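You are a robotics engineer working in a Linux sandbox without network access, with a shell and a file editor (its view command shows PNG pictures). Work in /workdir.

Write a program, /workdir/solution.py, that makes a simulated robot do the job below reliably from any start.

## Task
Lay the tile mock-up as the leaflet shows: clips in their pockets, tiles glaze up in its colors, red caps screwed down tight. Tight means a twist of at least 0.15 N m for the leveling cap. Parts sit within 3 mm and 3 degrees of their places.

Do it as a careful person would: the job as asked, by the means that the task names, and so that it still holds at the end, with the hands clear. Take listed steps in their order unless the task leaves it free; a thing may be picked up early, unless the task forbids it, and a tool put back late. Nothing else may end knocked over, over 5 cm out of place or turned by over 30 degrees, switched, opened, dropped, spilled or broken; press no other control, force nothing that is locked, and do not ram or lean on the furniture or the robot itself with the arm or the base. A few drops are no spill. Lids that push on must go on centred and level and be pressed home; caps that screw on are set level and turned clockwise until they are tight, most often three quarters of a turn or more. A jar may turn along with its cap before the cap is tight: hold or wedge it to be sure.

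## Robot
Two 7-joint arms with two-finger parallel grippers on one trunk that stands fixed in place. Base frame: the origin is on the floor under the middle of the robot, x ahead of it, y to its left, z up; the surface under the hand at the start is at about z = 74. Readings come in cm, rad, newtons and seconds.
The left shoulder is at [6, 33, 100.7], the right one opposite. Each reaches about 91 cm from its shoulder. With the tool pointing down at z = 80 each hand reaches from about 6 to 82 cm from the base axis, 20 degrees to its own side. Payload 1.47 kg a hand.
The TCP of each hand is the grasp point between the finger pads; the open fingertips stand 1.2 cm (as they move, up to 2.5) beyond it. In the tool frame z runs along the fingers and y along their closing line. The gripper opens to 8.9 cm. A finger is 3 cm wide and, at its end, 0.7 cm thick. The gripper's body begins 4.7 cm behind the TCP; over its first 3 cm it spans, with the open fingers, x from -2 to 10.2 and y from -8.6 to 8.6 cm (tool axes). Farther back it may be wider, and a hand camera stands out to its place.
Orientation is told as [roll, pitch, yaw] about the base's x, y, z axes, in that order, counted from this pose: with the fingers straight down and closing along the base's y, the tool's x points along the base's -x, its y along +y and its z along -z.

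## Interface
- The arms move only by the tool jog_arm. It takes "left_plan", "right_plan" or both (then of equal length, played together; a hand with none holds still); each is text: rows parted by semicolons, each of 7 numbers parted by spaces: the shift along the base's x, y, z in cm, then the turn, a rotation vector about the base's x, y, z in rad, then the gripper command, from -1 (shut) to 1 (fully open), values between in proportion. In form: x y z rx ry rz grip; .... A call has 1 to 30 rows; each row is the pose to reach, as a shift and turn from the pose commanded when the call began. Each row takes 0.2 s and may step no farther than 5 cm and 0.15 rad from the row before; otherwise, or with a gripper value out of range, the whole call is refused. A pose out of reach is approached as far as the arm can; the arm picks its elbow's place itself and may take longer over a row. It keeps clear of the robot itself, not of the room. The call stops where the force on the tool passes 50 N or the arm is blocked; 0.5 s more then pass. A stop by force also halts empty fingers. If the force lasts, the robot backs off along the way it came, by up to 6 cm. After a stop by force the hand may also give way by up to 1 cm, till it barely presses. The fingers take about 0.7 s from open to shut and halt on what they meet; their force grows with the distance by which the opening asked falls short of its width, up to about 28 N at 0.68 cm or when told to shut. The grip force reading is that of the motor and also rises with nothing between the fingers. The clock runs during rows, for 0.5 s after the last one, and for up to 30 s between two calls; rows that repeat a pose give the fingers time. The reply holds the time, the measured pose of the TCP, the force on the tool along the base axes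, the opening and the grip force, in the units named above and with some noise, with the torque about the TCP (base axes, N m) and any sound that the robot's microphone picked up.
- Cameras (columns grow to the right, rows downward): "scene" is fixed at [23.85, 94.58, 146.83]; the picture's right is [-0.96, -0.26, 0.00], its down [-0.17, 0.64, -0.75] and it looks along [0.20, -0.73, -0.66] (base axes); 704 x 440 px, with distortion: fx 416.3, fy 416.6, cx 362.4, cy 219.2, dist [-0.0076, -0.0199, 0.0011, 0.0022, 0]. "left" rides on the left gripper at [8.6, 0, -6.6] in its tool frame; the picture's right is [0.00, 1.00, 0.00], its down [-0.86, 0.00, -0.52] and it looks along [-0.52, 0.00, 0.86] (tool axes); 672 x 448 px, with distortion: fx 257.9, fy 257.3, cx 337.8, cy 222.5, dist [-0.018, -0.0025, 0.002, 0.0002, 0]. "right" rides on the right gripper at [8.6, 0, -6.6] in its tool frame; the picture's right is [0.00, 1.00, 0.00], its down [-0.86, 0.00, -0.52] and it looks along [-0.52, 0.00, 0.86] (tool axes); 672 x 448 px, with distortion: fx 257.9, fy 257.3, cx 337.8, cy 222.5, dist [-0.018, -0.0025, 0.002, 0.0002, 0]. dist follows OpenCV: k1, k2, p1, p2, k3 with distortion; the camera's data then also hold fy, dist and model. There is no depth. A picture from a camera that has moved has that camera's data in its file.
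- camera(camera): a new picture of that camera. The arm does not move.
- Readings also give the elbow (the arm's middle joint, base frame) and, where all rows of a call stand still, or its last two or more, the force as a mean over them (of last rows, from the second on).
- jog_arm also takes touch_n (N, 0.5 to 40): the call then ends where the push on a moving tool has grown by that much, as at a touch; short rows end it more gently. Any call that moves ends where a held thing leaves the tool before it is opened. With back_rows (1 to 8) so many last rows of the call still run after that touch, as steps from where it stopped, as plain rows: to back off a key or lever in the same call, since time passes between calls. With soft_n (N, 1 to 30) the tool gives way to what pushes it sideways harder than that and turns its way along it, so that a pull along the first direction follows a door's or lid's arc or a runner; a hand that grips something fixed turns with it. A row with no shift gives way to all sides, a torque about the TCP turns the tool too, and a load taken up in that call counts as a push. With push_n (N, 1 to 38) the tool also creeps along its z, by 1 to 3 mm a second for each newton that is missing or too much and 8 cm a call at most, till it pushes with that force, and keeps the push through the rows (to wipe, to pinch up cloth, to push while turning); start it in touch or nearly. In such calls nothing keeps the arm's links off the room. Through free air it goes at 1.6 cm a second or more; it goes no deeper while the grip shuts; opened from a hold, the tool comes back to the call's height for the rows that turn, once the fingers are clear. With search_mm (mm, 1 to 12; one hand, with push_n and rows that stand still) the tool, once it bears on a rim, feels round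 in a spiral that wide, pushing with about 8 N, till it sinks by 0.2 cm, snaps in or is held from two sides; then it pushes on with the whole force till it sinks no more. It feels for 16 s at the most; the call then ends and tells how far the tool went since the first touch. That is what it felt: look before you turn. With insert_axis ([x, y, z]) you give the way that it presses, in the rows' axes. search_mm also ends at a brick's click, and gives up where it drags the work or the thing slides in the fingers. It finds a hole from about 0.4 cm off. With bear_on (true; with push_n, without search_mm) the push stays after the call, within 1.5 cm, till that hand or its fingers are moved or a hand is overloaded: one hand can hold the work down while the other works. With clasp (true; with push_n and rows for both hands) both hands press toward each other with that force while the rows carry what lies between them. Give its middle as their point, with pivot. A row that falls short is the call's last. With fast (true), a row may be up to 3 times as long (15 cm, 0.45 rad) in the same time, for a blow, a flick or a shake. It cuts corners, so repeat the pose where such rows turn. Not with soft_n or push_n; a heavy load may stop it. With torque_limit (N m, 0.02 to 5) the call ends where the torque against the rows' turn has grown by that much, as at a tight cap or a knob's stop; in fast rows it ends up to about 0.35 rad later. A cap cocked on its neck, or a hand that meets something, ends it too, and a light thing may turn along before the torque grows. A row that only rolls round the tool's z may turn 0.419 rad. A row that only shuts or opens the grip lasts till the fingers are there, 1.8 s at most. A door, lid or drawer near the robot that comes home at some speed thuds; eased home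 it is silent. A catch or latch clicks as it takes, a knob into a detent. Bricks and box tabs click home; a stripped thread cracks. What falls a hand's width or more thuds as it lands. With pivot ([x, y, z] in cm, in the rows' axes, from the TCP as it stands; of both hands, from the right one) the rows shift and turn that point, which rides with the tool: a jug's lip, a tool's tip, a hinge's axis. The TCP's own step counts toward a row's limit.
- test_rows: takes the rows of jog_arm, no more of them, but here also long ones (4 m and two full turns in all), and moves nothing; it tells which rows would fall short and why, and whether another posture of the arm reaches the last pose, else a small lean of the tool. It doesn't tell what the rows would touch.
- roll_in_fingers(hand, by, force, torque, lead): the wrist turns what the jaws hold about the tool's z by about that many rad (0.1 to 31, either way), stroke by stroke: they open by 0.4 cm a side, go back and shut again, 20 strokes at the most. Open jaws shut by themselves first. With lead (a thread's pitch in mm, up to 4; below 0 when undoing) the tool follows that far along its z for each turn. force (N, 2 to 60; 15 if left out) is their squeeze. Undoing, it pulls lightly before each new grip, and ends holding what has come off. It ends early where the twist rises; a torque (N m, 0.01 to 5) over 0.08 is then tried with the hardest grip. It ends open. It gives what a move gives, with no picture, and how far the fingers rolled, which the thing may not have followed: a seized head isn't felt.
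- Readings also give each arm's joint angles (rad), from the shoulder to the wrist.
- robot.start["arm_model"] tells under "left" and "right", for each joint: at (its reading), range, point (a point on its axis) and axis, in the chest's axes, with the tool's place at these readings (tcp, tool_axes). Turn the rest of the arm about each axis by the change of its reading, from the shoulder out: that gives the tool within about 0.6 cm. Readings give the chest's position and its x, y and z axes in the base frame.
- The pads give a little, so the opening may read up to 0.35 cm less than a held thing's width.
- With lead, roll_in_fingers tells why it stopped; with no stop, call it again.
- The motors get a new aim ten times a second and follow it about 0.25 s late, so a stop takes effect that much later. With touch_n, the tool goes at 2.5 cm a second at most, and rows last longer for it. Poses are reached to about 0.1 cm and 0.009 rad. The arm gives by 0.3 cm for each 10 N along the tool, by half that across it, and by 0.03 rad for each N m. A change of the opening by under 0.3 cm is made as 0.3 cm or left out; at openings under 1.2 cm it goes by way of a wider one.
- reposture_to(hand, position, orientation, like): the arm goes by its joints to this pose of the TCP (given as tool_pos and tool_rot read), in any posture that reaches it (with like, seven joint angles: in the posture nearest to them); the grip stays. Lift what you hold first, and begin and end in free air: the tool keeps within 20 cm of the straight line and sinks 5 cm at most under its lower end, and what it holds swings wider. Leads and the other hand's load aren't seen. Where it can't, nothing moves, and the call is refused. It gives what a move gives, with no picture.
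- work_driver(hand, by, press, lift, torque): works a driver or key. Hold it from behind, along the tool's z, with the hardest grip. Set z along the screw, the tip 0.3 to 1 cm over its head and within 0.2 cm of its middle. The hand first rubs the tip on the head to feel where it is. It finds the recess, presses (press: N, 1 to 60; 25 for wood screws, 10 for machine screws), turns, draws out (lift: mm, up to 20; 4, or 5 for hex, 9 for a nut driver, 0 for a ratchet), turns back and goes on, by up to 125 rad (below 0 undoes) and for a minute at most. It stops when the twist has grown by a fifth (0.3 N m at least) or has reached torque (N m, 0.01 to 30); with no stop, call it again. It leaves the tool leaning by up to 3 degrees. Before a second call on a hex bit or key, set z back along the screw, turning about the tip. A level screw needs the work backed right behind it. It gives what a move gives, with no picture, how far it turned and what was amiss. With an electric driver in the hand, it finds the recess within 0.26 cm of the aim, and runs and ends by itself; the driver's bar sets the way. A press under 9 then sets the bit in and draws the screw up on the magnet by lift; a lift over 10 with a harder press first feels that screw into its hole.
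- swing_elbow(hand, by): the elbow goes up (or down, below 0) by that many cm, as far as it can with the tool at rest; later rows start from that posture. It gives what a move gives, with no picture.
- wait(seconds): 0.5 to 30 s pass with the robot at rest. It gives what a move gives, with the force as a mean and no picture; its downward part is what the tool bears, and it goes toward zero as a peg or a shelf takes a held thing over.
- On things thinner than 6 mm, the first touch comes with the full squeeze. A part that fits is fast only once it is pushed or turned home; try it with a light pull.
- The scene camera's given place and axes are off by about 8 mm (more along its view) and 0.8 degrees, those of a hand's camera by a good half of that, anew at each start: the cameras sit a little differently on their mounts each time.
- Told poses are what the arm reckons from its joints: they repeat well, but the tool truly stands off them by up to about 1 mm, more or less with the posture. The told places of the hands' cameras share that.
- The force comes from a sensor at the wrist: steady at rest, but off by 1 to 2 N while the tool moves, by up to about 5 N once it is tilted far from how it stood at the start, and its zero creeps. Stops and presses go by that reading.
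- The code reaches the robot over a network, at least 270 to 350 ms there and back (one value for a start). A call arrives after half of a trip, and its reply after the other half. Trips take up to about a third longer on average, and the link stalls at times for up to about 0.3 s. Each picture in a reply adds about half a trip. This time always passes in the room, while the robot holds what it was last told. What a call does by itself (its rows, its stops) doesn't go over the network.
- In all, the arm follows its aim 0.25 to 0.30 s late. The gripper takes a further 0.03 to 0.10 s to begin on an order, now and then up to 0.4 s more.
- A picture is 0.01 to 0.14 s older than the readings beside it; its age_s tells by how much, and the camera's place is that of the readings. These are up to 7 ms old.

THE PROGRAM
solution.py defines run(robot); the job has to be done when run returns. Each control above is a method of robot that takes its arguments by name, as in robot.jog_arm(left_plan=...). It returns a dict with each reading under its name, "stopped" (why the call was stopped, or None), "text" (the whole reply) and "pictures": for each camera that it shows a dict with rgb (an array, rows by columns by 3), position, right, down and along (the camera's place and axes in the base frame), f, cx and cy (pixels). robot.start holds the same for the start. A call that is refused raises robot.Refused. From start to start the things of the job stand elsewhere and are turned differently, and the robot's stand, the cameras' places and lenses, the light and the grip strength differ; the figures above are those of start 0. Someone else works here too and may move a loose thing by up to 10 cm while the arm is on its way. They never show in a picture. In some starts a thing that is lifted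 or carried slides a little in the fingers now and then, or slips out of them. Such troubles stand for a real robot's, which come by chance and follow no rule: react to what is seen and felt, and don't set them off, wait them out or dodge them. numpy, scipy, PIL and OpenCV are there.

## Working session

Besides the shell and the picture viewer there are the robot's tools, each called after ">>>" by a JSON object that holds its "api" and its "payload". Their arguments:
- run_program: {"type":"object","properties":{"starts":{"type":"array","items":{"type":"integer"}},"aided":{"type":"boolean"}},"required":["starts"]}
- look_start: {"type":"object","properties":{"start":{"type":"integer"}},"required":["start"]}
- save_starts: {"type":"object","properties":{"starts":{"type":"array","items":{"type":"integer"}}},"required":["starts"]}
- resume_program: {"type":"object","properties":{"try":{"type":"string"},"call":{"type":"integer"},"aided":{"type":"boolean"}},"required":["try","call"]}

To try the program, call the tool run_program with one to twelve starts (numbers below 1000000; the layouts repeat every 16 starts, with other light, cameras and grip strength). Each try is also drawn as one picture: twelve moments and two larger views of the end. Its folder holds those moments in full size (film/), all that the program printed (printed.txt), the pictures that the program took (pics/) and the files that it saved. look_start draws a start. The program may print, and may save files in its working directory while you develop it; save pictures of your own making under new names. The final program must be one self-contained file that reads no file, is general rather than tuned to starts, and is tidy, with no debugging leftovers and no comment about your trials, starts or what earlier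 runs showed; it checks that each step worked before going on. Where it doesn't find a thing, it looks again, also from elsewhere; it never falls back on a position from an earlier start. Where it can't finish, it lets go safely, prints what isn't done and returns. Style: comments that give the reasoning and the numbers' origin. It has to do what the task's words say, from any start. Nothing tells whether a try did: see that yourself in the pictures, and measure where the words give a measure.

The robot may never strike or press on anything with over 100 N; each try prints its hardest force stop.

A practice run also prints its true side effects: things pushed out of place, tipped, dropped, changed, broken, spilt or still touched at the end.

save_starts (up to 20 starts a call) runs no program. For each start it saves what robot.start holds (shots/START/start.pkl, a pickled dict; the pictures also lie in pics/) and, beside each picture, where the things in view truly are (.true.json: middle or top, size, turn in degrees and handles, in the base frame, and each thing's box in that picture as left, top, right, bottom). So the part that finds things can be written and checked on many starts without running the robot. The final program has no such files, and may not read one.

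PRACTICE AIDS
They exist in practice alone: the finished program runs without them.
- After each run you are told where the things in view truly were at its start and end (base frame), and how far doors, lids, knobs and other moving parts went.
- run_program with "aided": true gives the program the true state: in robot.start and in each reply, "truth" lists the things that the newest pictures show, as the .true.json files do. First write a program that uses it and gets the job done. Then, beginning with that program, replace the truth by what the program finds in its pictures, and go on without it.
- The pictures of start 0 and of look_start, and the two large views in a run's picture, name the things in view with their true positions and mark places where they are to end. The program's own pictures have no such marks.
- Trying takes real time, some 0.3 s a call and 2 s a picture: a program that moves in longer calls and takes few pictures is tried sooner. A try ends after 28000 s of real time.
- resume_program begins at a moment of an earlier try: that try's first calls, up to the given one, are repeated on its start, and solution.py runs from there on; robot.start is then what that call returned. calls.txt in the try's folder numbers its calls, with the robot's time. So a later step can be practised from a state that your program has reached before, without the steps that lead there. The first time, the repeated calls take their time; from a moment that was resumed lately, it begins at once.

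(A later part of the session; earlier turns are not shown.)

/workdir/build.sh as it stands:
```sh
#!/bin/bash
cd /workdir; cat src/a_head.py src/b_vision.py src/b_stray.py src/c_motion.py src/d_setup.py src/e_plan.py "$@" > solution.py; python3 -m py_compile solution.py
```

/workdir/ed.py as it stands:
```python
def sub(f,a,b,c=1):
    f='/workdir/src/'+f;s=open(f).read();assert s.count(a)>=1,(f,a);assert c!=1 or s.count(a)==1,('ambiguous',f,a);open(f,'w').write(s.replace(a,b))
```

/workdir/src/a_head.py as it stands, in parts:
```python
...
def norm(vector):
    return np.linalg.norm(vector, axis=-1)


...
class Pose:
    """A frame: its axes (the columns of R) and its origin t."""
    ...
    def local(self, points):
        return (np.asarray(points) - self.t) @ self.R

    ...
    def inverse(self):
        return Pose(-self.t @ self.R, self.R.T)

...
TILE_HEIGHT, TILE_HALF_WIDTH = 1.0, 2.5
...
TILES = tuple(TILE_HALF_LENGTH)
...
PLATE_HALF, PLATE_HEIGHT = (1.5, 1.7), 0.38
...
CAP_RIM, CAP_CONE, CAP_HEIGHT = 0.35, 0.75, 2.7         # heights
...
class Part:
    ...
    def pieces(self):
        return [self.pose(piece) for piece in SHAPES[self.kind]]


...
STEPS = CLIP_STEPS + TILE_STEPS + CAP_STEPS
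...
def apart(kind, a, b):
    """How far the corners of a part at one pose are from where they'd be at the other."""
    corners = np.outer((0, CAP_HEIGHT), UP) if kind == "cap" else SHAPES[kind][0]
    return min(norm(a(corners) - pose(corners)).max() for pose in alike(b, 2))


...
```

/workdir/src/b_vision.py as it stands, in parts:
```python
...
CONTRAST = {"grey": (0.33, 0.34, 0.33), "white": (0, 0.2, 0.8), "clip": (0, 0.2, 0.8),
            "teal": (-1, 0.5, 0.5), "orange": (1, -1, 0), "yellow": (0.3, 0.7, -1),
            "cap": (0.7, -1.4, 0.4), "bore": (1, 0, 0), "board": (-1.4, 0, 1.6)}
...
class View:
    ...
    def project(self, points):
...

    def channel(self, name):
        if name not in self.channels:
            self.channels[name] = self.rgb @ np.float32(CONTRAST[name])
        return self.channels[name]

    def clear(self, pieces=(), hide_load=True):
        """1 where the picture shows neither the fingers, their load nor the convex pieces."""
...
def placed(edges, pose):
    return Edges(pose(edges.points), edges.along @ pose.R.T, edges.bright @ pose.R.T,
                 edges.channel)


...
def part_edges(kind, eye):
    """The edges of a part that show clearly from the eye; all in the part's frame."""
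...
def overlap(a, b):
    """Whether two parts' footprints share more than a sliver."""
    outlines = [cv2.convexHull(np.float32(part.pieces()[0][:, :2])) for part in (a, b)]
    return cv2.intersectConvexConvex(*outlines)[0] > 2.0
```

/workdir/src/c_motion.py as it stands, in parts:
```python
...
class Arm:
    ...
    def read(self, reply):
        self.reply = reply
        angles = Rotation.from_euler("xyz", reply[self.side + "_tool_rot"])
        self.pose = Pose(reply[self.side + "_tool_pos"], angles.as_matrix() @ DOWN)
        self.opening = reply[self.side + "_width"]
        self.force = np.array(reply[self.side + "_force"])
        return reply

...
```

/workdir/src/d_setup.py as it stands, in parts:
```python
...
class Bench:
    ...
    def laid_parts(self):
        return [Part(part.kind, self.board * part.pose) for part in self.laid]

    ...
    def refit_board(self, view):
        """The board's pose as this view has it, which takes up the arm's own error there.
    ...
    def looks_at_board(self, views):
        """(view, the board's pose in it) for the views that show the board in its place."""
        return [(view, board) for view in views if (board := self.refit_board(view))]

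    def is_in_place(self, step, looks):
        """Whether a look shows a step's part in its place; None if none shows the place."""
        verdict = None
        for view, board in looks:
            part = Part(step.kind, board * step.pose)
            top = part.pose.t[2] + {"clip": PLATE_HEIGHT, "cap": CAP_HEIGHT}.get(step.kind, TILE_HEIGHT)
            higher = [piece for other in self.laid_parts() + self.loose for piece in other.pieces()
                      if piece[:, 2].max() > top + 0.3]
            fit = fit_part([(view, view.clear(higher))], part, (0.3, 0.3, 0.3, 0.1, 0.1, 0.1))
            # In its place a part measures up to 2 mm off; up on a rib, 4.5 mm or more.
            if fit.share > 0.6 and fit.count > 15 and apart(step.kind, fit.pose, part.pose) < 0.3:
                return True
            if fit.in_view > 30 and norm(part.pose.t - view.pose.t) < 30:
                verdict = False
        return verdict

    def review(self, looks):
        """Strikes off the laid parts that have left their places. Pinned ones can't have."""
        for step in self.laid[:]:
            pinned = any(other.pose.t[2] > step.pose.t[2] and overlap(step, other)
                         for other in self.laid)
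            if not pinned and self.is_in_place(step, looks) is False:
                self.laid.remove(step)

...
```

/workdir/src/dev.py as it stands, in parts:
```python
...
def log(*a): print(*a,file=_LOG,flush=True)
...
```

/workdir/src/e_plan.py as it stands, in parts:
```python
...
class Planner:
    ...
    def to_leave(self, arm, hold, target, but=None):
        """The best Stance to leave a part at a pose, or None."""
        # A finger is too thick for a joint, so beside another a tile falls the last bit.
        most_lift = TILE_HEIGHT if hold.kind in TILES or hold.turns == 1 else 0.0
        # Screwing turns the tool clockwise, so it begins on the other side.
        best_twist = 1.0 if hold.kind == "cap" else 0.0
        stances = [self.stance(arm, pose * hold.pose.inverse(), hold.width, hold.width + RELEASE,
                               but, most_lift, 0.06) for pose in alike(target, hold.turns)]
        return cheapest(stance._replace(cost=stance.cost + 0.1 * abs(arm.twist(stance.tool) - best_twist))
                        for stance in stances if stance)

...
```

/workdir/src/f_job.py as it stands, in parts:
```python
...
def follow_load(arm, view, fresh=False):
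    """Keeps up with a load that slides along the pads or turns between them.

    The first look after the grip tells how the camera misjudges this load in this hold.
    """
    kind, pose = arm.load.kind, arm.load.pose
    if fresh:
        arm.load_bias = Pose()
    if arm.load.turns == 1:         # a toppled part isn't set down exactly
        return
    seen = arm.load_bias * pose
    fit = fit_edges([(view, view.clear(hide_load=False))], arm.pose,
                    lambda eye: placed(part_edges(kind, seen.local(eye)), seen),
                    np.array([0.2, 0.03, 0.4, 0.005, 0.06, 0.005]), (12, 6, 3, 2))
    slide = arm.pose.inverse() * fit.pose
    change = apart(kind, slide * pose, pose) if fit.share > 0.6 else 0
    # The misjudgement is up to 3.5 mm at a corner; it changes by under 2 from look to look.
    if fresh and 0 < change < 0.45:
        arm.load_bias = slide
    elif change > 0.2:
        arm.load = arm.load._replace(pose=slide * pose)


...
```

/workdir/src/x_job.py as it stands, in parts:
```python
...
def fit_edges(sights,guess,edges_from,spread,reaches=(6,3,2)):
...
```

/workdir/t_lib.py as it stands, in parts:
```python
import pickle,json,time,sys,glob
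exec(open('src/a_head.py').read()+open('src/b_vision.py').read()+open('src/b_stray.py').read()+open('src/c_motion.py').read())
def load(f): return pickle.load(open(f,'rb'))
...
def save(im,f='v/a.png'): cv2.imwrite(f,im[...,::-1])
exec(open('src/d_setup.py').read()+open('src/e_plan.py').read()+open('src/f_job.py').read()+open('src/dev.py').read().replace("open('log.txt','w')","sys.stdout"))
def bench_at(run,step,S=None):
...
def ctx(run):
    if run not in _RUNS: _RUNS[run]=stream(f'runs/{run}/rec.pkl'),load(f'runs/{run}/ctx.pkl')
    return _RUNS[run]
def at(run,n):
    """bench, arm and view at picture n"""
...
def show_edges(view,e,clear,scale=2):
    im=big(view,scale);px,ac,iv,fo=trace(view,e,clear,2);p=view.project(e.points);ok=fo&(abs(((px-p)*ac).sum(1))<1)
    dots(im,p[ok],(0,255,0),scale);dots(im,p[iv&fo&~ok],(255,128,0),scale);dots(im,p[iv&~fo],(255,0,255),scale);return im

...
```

View /workdir/v/a.png

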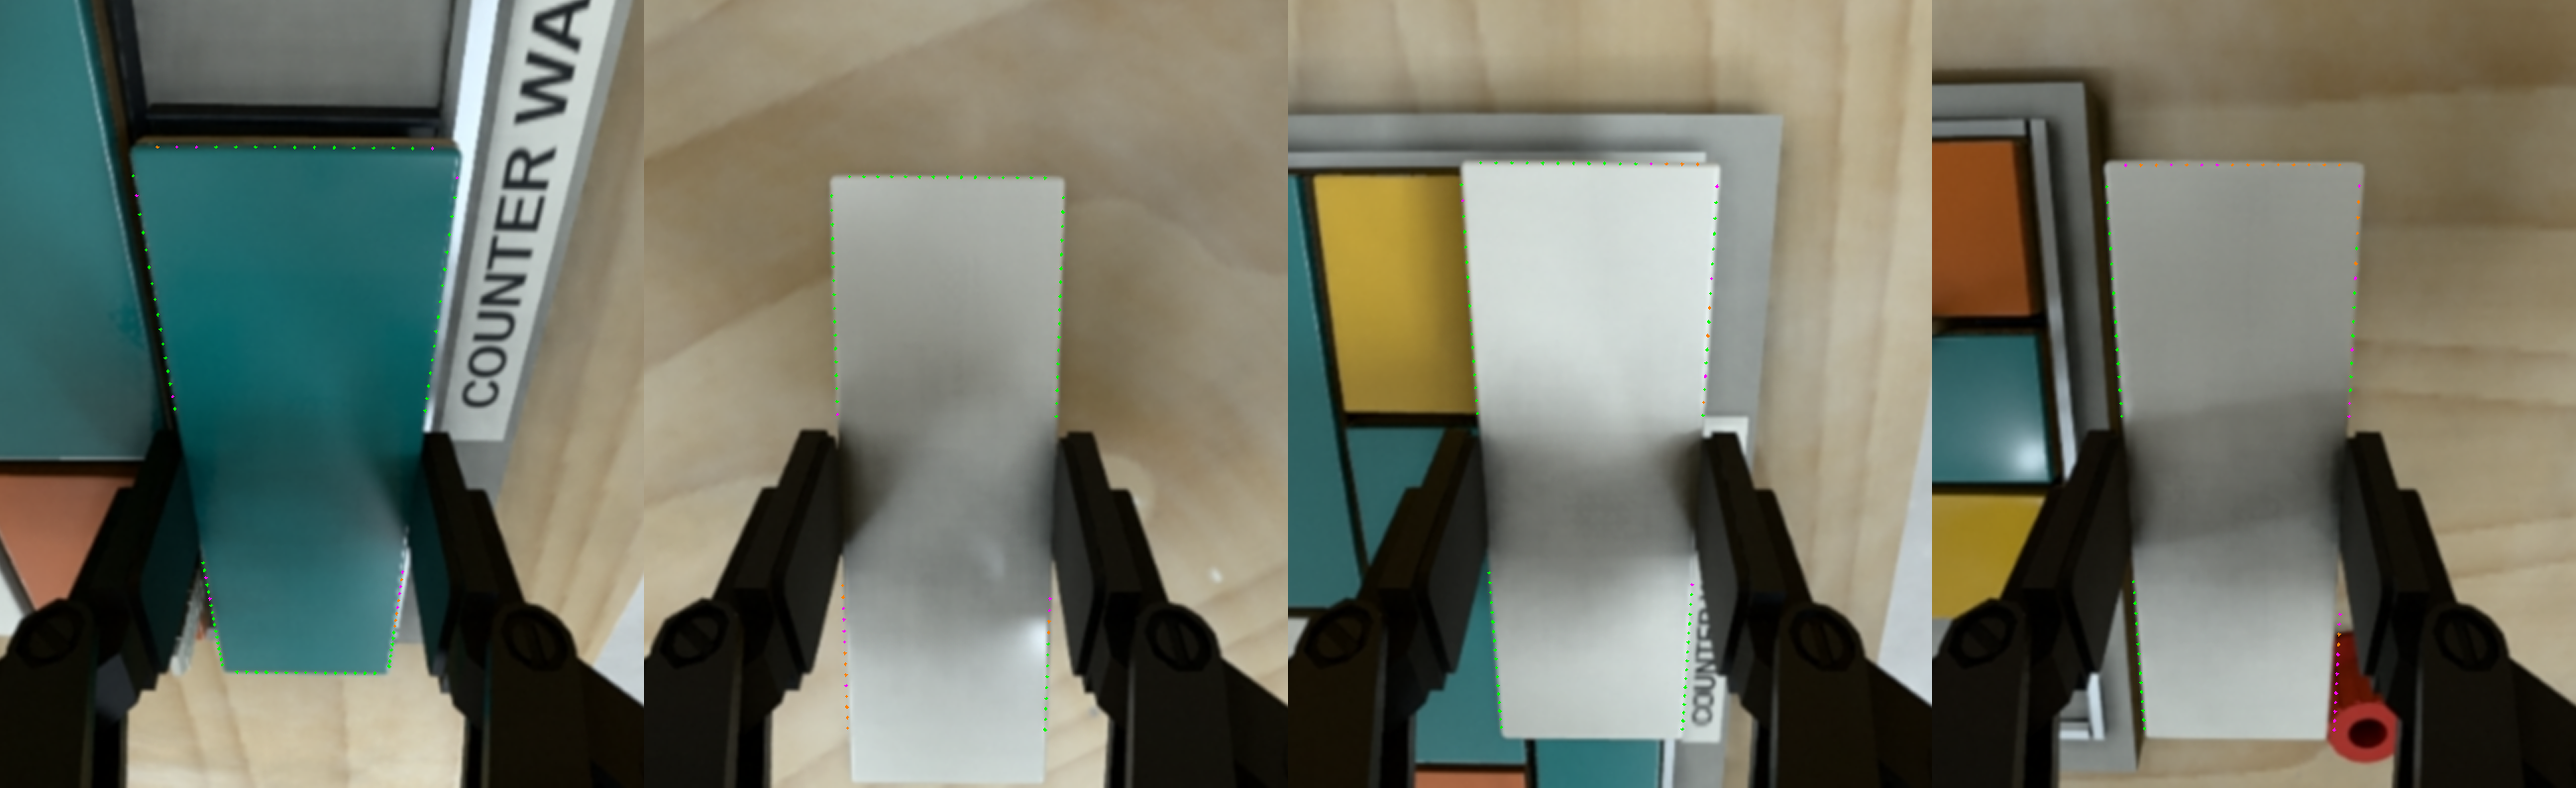

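```bash
cd /workdir; cat > t_load.py <<'EOF'
from t_lib import *
for run in sys.argv[1:]:
  S,C=ctx(run);bias=Pose()
  for n,c in C.items():
    if not c['load']: continue
    b,arm,v=at(run,n);kind,pose=arm.load.kind,arm.load.pose
    if c['caller']=='take': bias=Pose()
    seen=bias*pose
    F=lambda sp,re:fit_edges([(v,v.clear(hide_load=False))],arm.pose,lambda eye:placed(part_edges(kind,seen.local(eye)),seen),np.array(sp),re)
    st=F([.02,.02,.02,0,0,0],(2,));mv=F([0.2,0.03,0.4,0.005,0.06,0.005],(12,6,3,2));ch=apart(kind,arm.pose.inverse()*mv.pose*pose,pose)
    if c['caller']=='take' and run>'024': bias=arm.pose.inverse()*mv.pose;continue
    if st.share<.85 or ch>.15:print(run,n,kind,c['caller'],'still %.2f %d/%d'%st[1:],'moved %.2f %d/%d'%mv[1:],'ch %.2f'%ch,(arm.pose.inverse()*mv.pose).t.round(2))
EOF
python3 t_load.py 024_start1 018_start5 018_start7 2>&1 | tail -60
```

```text
024_start1 116 clip put_down still 0.67 12/18 moved 0.67 12/18 ch 0.00 [-0. -0. -0.]
024_start1 127 clip aim_at still 0.78 14/18 moved 0.78 14/18 ch 0.04 [-0.    0.   -0.03]
024_start1 276 teal load_offset still 0.87 83/95 moved 0.95 90/95 ch 0.37 [ 0.05  0.06 -0.19]
024_start1 295 white put_down still 0.89 66/74 moved 0.94 73/78 ch 0.34 [-0.1  -0.01  0.12]
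024_start1 312 white aim_at still 0.87 77/83 moved 0.92 73/79 ch 0.53 [ 0.11  0.05 -0.17]
024_start1 314 white put_down still 0.78 62/79 moved 0.99 82/83 ch 0.45 [-0.08 -0.05  0.15]
018_start5 48 clip aim_at still 0.62 10/16 moved 0.67 10/15 ch 0.09 [ 0.   -0.01 -0.08]
018_start5 63 clip aim_at still 0.61 11/18 moved 0.65 11/17 ch 0.13 [ 0.   -0.01 -0.12]
018_start5 78 clip aim_at still 0.72 13/18 moved 0.71 12/17 ch 0.13 [ 0.   -0.01 -0.11]
018_start5 92 clip take still 0.94 17/18 moved 1.00 17/17 ch 0.17 [-0.   -0.01 -0.16]
018_start5 95 clip aim_at still 0.72 13/18 moved 0.71 12/17 ch 0.21 [ 0.   -0.01 -0.21]
018_start5 99 clip load_offset still 0.94 17/18 moved 1.00 17/17 ch 0.19 [ 0.   -0.02 -0.18]
018_start5 101 clip load_offset still 1.00 18/18 moved 1.00 17/17 ch 0.18 [ 0.   -0.02 -0.17]
018_start5 113 yellow aim_at still 0.00 2/53 moved 1.00 60/60 ch 0.60 [-0.11 -0.01  0.46]
018_start5 117 yellow load_offset still 0.15 8/53 moved 1.00 57/57 ch 0.44 [-0.15 -0.01  0.36]
018_start5 125 orange take still 0.65 30/46 moved 0.98 45/46 ch 0.21 [-0.03 -0.01  0.07]
018_start5 128 orange aim_at still 0.57 26/46 moved 1.00 46/46 ch 0.23 [-0.03 -0.01  0.08]
018_start5 132 orange load_offset still 0.52 24/46 moved 1.00 46/46 ch 0.20 [-0.01 -0.    0.06]
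018_start5 163 white look_from still 0.84 81/97 moved 0.84 81/97 ch 0.04 [ 0.01  0.02 -0.03]
018_start5 168 white look_from still 0.82 80/97 moved 0.82 80/97 ch 0.05 [ 0.01  0.02 -0.03]
018_start5 195 white aim_at still 0.67 79/96 moved 1.00 97/97 ch 0.09 [-0.06  0.03 -0.03]
018_start5 197 white look_from still 0.72 69/96 moved 0.84 81/96 ch 0.09 [-0.06  0.02 -0.02]
018_start5 199 white aim_at still 0.63 77/96 moved 1.00 97/97 ch 0.09 [-0.06  0.03 -0.03]
018_start5 203 white load_offset still 0.60 75/96 moved 0.98 94/96 ch 0.11 [-0.05  0.02 -0.05]
018_start5 206 white aim_at still 0.60 75/96 moved 0.99 96/97 ch 0.09 [-0.06  0.03 -0.02]
018_start5 210 white load_offset still 0.63 75/96 moved 1.00 96/96 ch 0.10 [-0.05  0.03 -0.05]
018_start5 213 white put_down still 0.63 77/96 moved 1.00 96/96 ch 0.10 [-0.05  0.03 -0.04]
018_start5 226 white look_from still 0.76 73/96 moved 0.76 74/97 ch 0.06 [ 0.03  0.02 -0.03]
018_start5 232 white load_offset still 0.77 81/97 moved 0.98 93/95 ch 0.09 [-0.03  0.03 -0.05]
018_start5 239 white load_offset still 0.83 84/97 moved 0.98 93/95 ch 0.10 [-0.02  0.03 -0.05]
018_start5 242 white put_down still 0.77 79/97 moved 0.99 94/95 ch 0.09 [-0.03  0.04 -0.04]
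018_start5 255 white look_from still 0.82 79/96 moved 0.84 81/96 ch 0.06 [-0.02  0.02 -0.02]
018_start5 259 white look_from still 0.84 81/96 moved 0.85 82/96 ch 0.05 [-0.02  0.02 -0.02]
018_start7 72 clip aim_at still 0.61 11/18 moved 0.59 10/17 ch 0.05 [ 0.   -0.   -0.05]
018_start7 86 clip aim_at still 0.61 11/18 moved 0.59 10/17 ch 0.07 [ 0.   -0.   -0.06]
018_start7 101 clip aim_at still 0.71 12/17 moved 0.65 11/17 ch 0.03 [-0.   -0.   -0.03]
018_start7 117 clip aim_at still 0.78 14/18 moved 0.78 14/18 ch 0.09 [-0.   -0.    0.09]
018_start7 129 yellow take still 0.45 20/44 moved 1.00 44/44 ch 0.20 [0.09 0.   0.08]
018_start7 132 yellow aim_at still 0.48 21/44 moved 1.00 44/44 ch 0.19 [0.09 0.   0.08]
018_start7 137 yellow load_offset still 0.50 22/44 moved 1.00 44/44 ch 0.19 [0.09 0.   0.08]
018_start7 146 orange take still 0.50 22/44 moved 1.00 44/44 ch 0.21 [0.1  0.   0.07]
018_start7 149 orange aim_at still 0.50 22/44 moved 1.00 44/44 ch 0.20 [0.1  0.   0.06]
018_start7 153 orange load_offset still 0.50 22/44 moved 0.98 43/44 ch 0.19 [0.1  0.   0.06]
018_start7 182 white aim_at still 0.44 43/97 moved 1.00 97/97 ch 0.29 [-0.08  0.01  0.26]
018_start7 186 white load_offset still 0.47 49/97 moved 0.99 96/97 ch 0.29 [-0.08  0.01  0.24]
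018_start7 197 teal aim_at still 0.82 80/97 moved 1.00 98/98 ch 0.08 [-0.04  0.02  0.02]
018_start7 201 teal load_offset still 0.85 83/98 moved 0.98 95/97 ch 0.08 [-0.03  0.01 -0.01]
018_start7 210 orange take still 0.37 17/46 moved 1.00 46/46 ch 0.23 [ 0.01 -0.    0.08]
018_start7 213 orange aim_at still 0.37 17/46 moved 1.00 46/46 ch 0.22 [ 0.01 -0.    0.08]
018_start7 217 orange load_offset still 0.28 13/46 moved 1.00 46/46 ch 0.21 [ 0.02 -0.    0.07]
018_start7 225 yellow take still 0.54 25/46 moved 0.98 46/47 ch 0.22 [0.08 0.   0.09]
018_start7 228 yellow aim_at still 0.52 24/46 moved 1.00 45/45 ch 0.20 [ 0.19 -0.   -0.04]
018_start7 232 yellow load_offset still 0.52 24/46 moved 0.93 43/46 ch 0.24 [ 0.05 -0.    0.11]
018_start7 241 teal take still 0.80 85/97 moved 1.00 98/98 ch 0.06 [-0.05  0.    0.02]
018_start7 255 teal take still 0.88 85/97 moved 0.75 71/95 ch 0.37 [ 0.01 -0.02 -0.15]
018_start7 258 teal aim_at still 0.78 76/97 moved 0.93 89/96 ch 0.09 [-0.04  0.02  0.04]
018_start7 262 teal load_offset still 0.80 83/98 moved 0.99 95/96 ch 0.05 [-0.04  0.01  0.  ]
018_start7 270 teal take still 0.73 81/97 moved 1.00 98/98 ch 0.05 [0.02 0.01 0.02]
018_start7 277 teal load_offset still 0.79 77/97 moved 0.87 83/95 ch 0.34 [ 0.04  0.06 -0.15]
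018_start7 305 white load_offset still 0.65 63/97 moved 0.84 81/96 ch 0.37 [-0.03  0.06 -0.19]
```

```bash
cd /workdir; cat > e1.py <<'EOF'
from ed import sub
sub('src/f_job.py','''    seen = arm.load_bias * pose
    fit = fit_edges([(view, view.clear(hide_load=False))], arm.pose,
                    lambda eye: placed(part_edges(kind, seen.local(eye)), seen),
                    np.array([0.2, 0.03, 0.4, 0.005, 0.06, 0.005]), (12, 6, 3, 2))
    slide = arm.pose.inverse() * fit.pose
    change = apart(kind, slide * pose, pose) if fit.share > 0.6 else 0
''','''    seen = arm.load_bias * pose
    still, moved = (fit_edges([(view, view.clear(hide_load=False))], arm.pose,
                              lambda eye: placed(part_edges(kind, seen.local(eye)), seen), *search)
                    for search in (((0.02, 0.02, 0.02, 0, 0, 0), (2,)),
                                   ((0.2, 0.03, 0.4, 0.005, 0.06, 0.005), (12, 6, 3, 2))))
    # The wide search may catch on edges behind the load, and gain up to 0.1 by that.
    # A slide of 2.5 mm makes it gain 0.5.
    if moved.share < max(0.6, still.share + (0 if fresh else 0.25)):
        return
    slide = arm.pose.inverse() * moved.pose
    change = apart(kind, slide * pose, pose)
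''')
sub('src/f_job.py','if fresh and 0 < change < 0.45:','if fresh and change < 0.45:')
sub('src/e_plan.py','most_lift = TILE_HEIGHT if','most_lift = TILE_HEIGHT + 0.25 if')
sub('src/b_vision.py','''    def channel(self, name):''','''    def correct(self, change):
        """Moves the hand and its camera to where they have turned out to be."""
        self.pose, self.tool = change * self.pose, change * self.tool
        self.load = [change(piece) for piece in self.load]

    def channel(self, name):''')
sub('src/d_setup.py','''        """(view, the board's pose in it) for the views that show the board in its place."""
        return [(view, board) for view in views if (board := self.refit_board(view))]
''','''        """The views that show the board in its place, rid of the arm's own error."""
        boards = {view: board for view in views if (board := self.refit_board(view))}
        for view, board in boards.items():
            view.correct(self.board * board.inverse())
        return list(boards)
''')
s=open('src/d_setup.py').read()
a=s.index('    def is_in_place');b=s.index('    def review')
s=s[:a]+'''    def is_in_place(self, step, looks):
        """Whether the looks show a step's part in its place; None if they don't show that."""
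        part = Part(step.kind, self.board * step.pose)
        top = part.pose.t[2] + {"clip": PLATE_HEIGHT, "cap": CAP_HEIGHT}.get(step.kind, TILE_HEIGHT)
        higher = [piece for other in self.laid_parts() + self.loose for piece in other.pieces()
                  if piece[:, 2].max() > top + 0.3]
        sights = [(view, view.clear(higher)) for view in looks
                  if norm(part.pose.t - view.pose.t) < 34]
        fit = sights and fit_part(sights, part, (0.3, 0.3, 0.3, 0.1, 0.1, 0.1))
        if not fit or fit.in_view < 16:
            return None
        # In its place a part measures up to 2 mm off; up on a rib, 4.5 mm or more.
        return fit.share > 0.6 and apart(step.kind, fit.pose, part.pose) < 0.3

'''+s[b:]
open('src/d_setup.py','w').write(s)
EOF
python3 e1.py; cat > t_place.py <<'EOF'
from t_lib import *
_fp=fit_part
def fit_part(sights,part,*a):
    f=_fp(sights,part,*a);print('%s:%.2f/%.2f/%d'%(part.kind[:2],apart(part.kind,f.pose,part.pose),f.share,f.in_view),end=' ');return f
for run in sys.argv[1:]:
  S,C=ctx(run);ns=[n for n,c in C.items() if c['caller']=='look_from' and len(c['laid'])>=4]
  for k in range(0,len(ns)-2,3):
    vs=[at(run,n) for n in ns[k:k+3]];b=vs[0][0];looks=b.looks_at_board([v[2] for v in vs]);print(run,ns[k:k+3],len(looks),end=' ')
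    print([STEPS.index(s) for s in b.laid if not any(o.pose.t[2]>s.pose.t[2] and overlap(s,o) for o in b.laid) and not b.is_in_place(s,looks)])
EOF
python3 t_place.py 024_start1
```

```text
024_start1 [136, 138, 140] 3 []
024_start1 [300, 302, 304] 3 []
024_start1 [319, 321, 323] 3 [9]
024_start1 [343, 345, 347] 3 []
024_start1 [424, 426, 428] 3 []Traceback (most recent call last):
  File "/workdir/e1.py", line 2, in <module>
    sub('src/f_job.py','''    seen = arm.load_bias * pose
    ~~~^^^^^^^^^^^^^^^^^^^^^^^^^^^^^^^^^^^^^^^^^^^^^^^^^^
        fit = fit_edges([(view, view.clear(hide_load=False))], arm.pose,
        ^^^^^^^^^^^^^^^^^^^^^^^^^^^^^^^^^^^^^^^^^^^^^^^^^^^^^^^^^^^^^^^^
    ...<14 lines>...
        change = apart(kind, slide * pose, pose)
        ^^^^^^^^^^^^^^^^^^^^^^^^^^^^^^^^^^^^^^^^
    ''')
    ^^^^
  File "/workdir/ed.py", line 2, in sub
    f='/workdir/src/'+f;s=open(f).read();assert s.count(a)>=1,(f,a);assert c!=1 or s.count(a)==1,('ambiguous',f,a);open(f,'w').write(s.replace(a,b))
                          ~~~~^^^
FileNotFoundError: [Errno 2] No such file or directory: '/workdir/src/src/f_job.py'
```

```bash
cd /workdir; sed -i "s#sub('src/#sub('#" e1.py; python3 e1.py; sed -i 's/^_fp=fit_part/_fp0=fit_part/; s/f=_fp(/f=_fp0(/' t_place.py; sed -i "s/^from t_lib import \*/exec(open('t_lib.py').read())/" t_place.py; python3 t_place.py 024_start1
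```

```text
024_start1 [136, 138, 140] 3 cl:0.07/1.00/97 cl:0.10/1.00/80 cl:0.08/1.00/56 cl:0.10/1.00/99 []
024_start1 [300, 302, 304] 3 ye:0.04/1.00/34 or:0.05/0.86/108 wh:0.08/1.00/246 wh:0.13/1.00/265 te:0.08/0.93/334 or:0.29/0.99/97 ye:0.15/0.91/222 te:0.15/0.93/319 te:0.09/0.90/173 []
024_start1 [319, 321, 323] 3 ye:0.04/1.00/34 or:0.07/0.89/110 wh:0.08/1.00/245 wh:0.12/1.00/265 te:0.08/0.93/335 or:0.28/0.99/100 ye:0.17/0.90/222 te:0.15/0.94/324 te:0.11/0.90/168 []
024_start1 [343, 345, 347] 3 ye:0.09/0.99/191 or:0.10/0.94/127 wh:0.09/0.99/343 wh:0.06/0.97/328 te:0.07/0.99/348 or:0.15/0.99/135 ye:0.13/0.97/202 te:0.17/0.99/357 te:0.09/0.97/308 wh:0.06/0.98/277 []
024_start1 [424, 426, 428] 3 ye:0.10/0.99/191 ye:0.16/0.99/203 ca:0.03/0.99/266 ca:0.03/0.96/265 ca:0.05/0.91/157 ca:0.05/0.96/263 []
```

```bash
cd /workdir; cat > t_a.py <<'EOF'
from t_lib import *
run='024_start1';ims=[]
for n in (302,304,343,345):
    b,arm,v=at(run,n);b.looks_at_board([v]);st=STEPS[9];part=Part(st.kind,b.board*st.pose)
    e=placed(part_edges(st.kind,part.pose.local(v.pose.t)),part.pose)
    higher=[p for o in b.laid_parts() for p in o.pieces() if p[:,2].max()>part.pose.t[2]+1.3]
    im=show_edges(v,e,v.clear(higher),5);c=np.int32(v.project(part.pose.t)*5);im=np.pad(im,((300,300),(300,300),(0,0)));ims.append(im[c[1]:c[1]+600,c[0]:c[0]+600])
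save(np.vstack([np.hstack(ims[:2]),np.hstack(ims[2:])]))
EOF
python3 t_a.py
```

```text
(no output)
```

View /workdir/v/a.png

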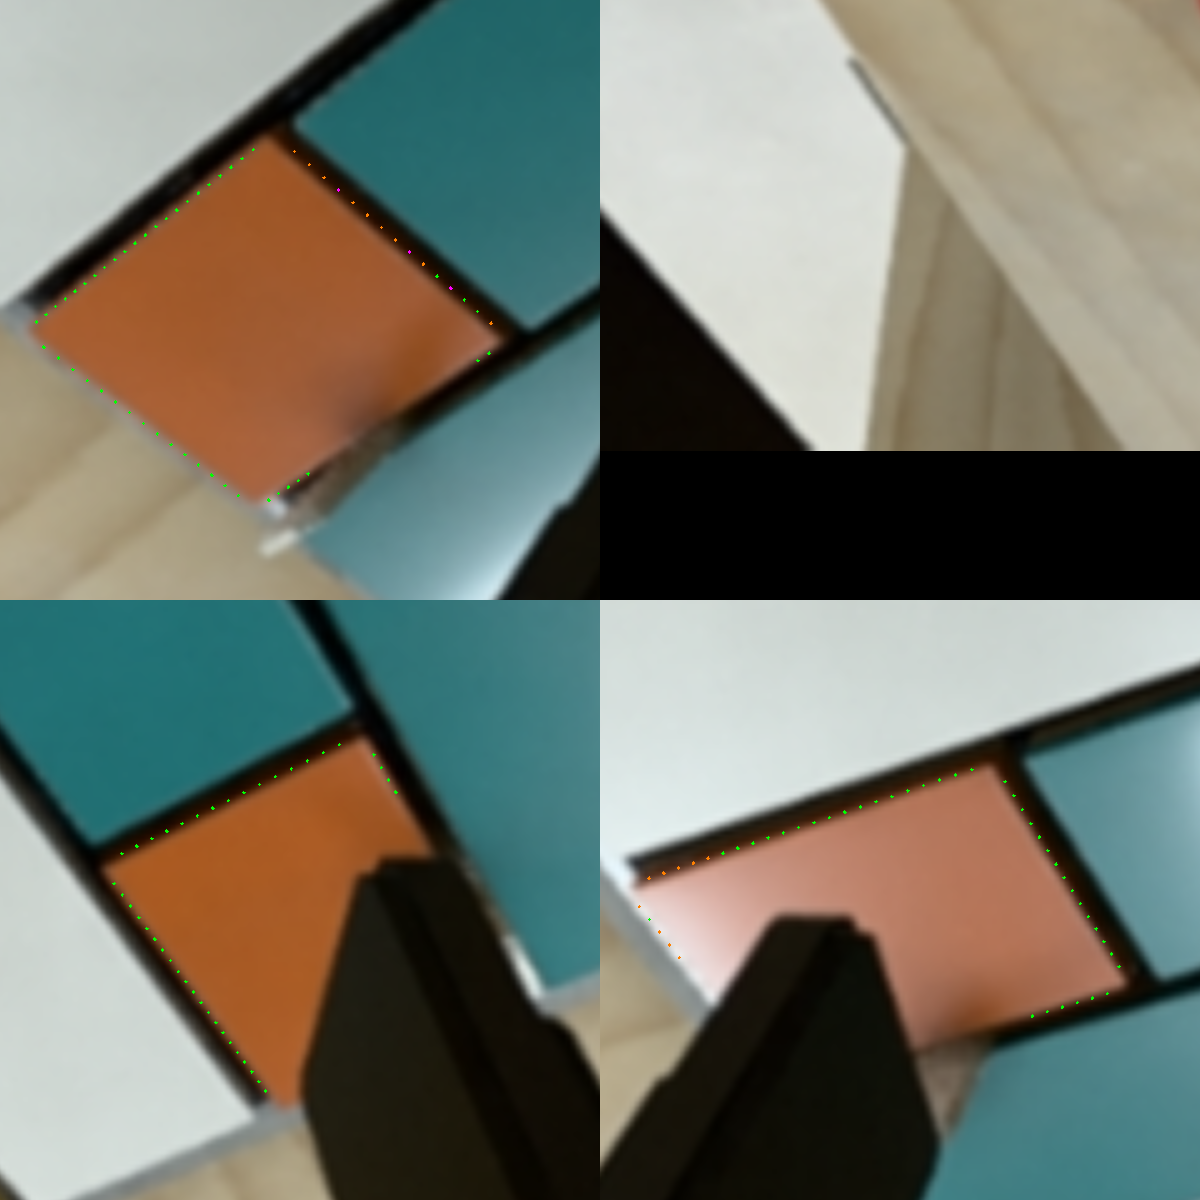

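```bash
cd /workdir; cat > e1.py <<'EOF'
from ed import sub
sub('b_vision.py','''            self.channels[name] = self.rgb @ np.float32(CONTRAST[name])
''','''            mix = self.rgb @ np.float32(CONTRAST[name])
            # Below black's value, a neighbour of the opposite colour would draw an edge to it.
            self.channels[name] = np.maximum(mix, 0) if name in TILES else mix
''')
EOF
python3 e1.py; python3 t_place.py 024_start1; cat > t_insp.py <<'EOF'
exec(open('t_lib.py').read())
_fp0=fit_part
def fit_part(sights,part,*a):
    f=_fp0(sights,part,*a);print('%s:%.2f/%.2f/%d'%(part.kind[:2],apart(part.kind,f.pose,part.pose),f.share,f.in_view),end=' ');return f
for run in sys.argv[1:]:
  S,C=ctx(run);print(run)
  for n,c in C.items():
    if c['caller']=='inspect':
        b,arm,v=at(run,n);st=next(s for s in STEPS if s not in b.laid)
        if not b.is_in_place(st,b.looks_at_board([v])): print('NO#%d'%n,end=' ')
  print()
EOF
python3 t_insp.py 024_start1 018_start0 018_start7 018_start2; cat t_parts.py | head -40
```

```text
024_start1 [136, 138, 140] 3 cl:0.07/1.00/97 cl:0.10/1.00/80 cl:0.08/1.00/56 cl:0.10/1.00/99 []
024_start1 [300, 302, 304] 3 ye:0.05/1.00/34 or:0.06/0.84/109 wh:0.08/1.00/247 wh:0.13/1.00/265 te:0.12/0.98/335 or:0.10/0.96/96 ye:0.16/0.92/222 te:0.15/0.95/319 te:0.09/0.90/173 []
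024_start1 [319, 321, 323] 3 ye:0.05/1.00/34 or:0.07/0.90/110 wh:0.08/1.00/245 wh:0.13/1.00/265 te:0.13/0.99/335 or:0.09/0.97/100 ye:0.15/0.92/222 te:0.15/0.95/324 te:0.11/0.91/167 []
024_start1 [343, 345, 347] 3 ye:0.09/1.00/191 or:0.09/0.95/127 wh:0.09/0.99/345 wh:0.06/0.97/328 te:0.07/0.99/348 or:0.16/1.00/135 ye:0.13/0.98/202 te:0.17/1.00/360 te:0.09/0.97/307 wh:0.06/0.98/277 []
024_start1 [424, 426, 428] 3 ye:0.10/0.99/191 ye:0.15/0.99/203 ca:0.03/0.99/266 ca:0.03/0.95/265 ca:0.05/0.91/157 ca:0.05/0.97/263 []
024_start1
cl:0.12/1.00/34 cl:0.10/1.00/34 cl:0.11/1.00/20 cl:0.12/1.00/34 ye:0.11/0.86/74 or:0.18/0.83/69 wh:0.11/1.00/114 wh:0.16/1.00/119 te:0.10/1.00/120 or:0.22/0.93/69 ye:0.10/1.00/74 te:0.14/0.98/120 te:0.10/1.00/115 wh:0.11/1.00/120 ca:0.07/0.98/93 ca:0.02/1.00/92 ca:0.03/0.99/94 ca:0.11/0.99/92 
018_start0
cl:0.00/0.00/17 NO#78 NO#93 cl:0.00/0.00/17 NO#108 ye:0.00/0.00/0 NO#122 or:0.00/0.00/11 NO#138 wh:0.55/0.43/94 NO#153 wh:0.48/0.72/75 NO#169 te:0.58/0.96/27 NO#186 or:0.43/0.66/62 NO#201 ye:0.00/0.00/0 NO#216 te:0.31/0.16/104 NO#232 te:1.35/0.27/84 NO#274 wh:0.65/0.97/29 NO#290 ca:0.00/0.00/14 NO#307 ca:0.00/0.00/7 NO#323 NO#338 ca:0.00/0.00/23 NO#353 from t_lib import *
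for run in sys.argv[1:]:
    i=int(run.split('start')[1]);S=stream(run+'/rec.pkl');st=load(run+'/state.pkl');C=cams(st)
    board=Pose(*st['board']);board.t[2]=75.42;leaf=Pose(*st['leaf']);T=truth(i)
    if i==1: print([(t['name'],t['centre'],t.get('yaw')) for t in T])
    ims=[]
    for side,n in st['V']:
        v=view_at(S,n,C);t=time.time();P=Search(v,board,74.02,leaflet_pieces(leaf)).parts();print(side,n,'%.1fs'%(time.time()-t))
        print('   ',sorted(p.kind[:2] for p in P))
        for p in P:
            b=min(T,key=lambda t:norm(np.array(t['centre'][:2])-p.pose.t[:2]))
            if p.score<.75 or p.kind!='cap' and (norm(p.pose.t[:2]-b['centre'][:2])>.6 or abs(wrap(p.pose.yaw-math.radians(b['yaw']),math.pi))>.06): print('   ',p.kind,fp(p.pose),'sc %.2f d %.0f'%(p.score,p.distance),'|',b['name'][:13],(p.pose.t[:2]-b['centre'][:2]).round(2),b.get('yaw'))
        ims.append(draw(v,P,1))
    save(np.vstack([np.hstack(ims[k:k+2]) for k in range(0,8,2)]))Traceback (most recent call last):
  File "/workdir/t_insp.py", line 9, in <module>
    b,arm,v=at(run,n);st=next(s for s in STEPS if s not in b.laid)
                         ~~~~^^^^^^^^^^^^^^^^^^^^^^^^^^^^^^^^^^^^^
StopIteration
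```

```bash
cd /workdir; ./build.sh src/f_job.py src/dev.py src/x_job.py; cat > sum.sh <<'EOF'
#!/bin/bash
# sum.sh PREFIX : setbacks and odd moves of each try
for d in runs/$1_*; do echo "== $d $(tail -1 $d/log.txt) | $(cat $d/printed.txt | head -3 | cut -c1-150)"
awk '/^STEP/{s=$2} /^  #/{n=$1} /^SETBACK|^HUNT|^MOVE (SLIDE|None)|^REFUSED|Error|^   SPOT.*XX/{print "  s" s, n, $0}' $d/log.txt | cut -c1-${W:-150} | head -${N:-14}; done
EOF
chmod +x sum.sh
```

```text
(no output)
```

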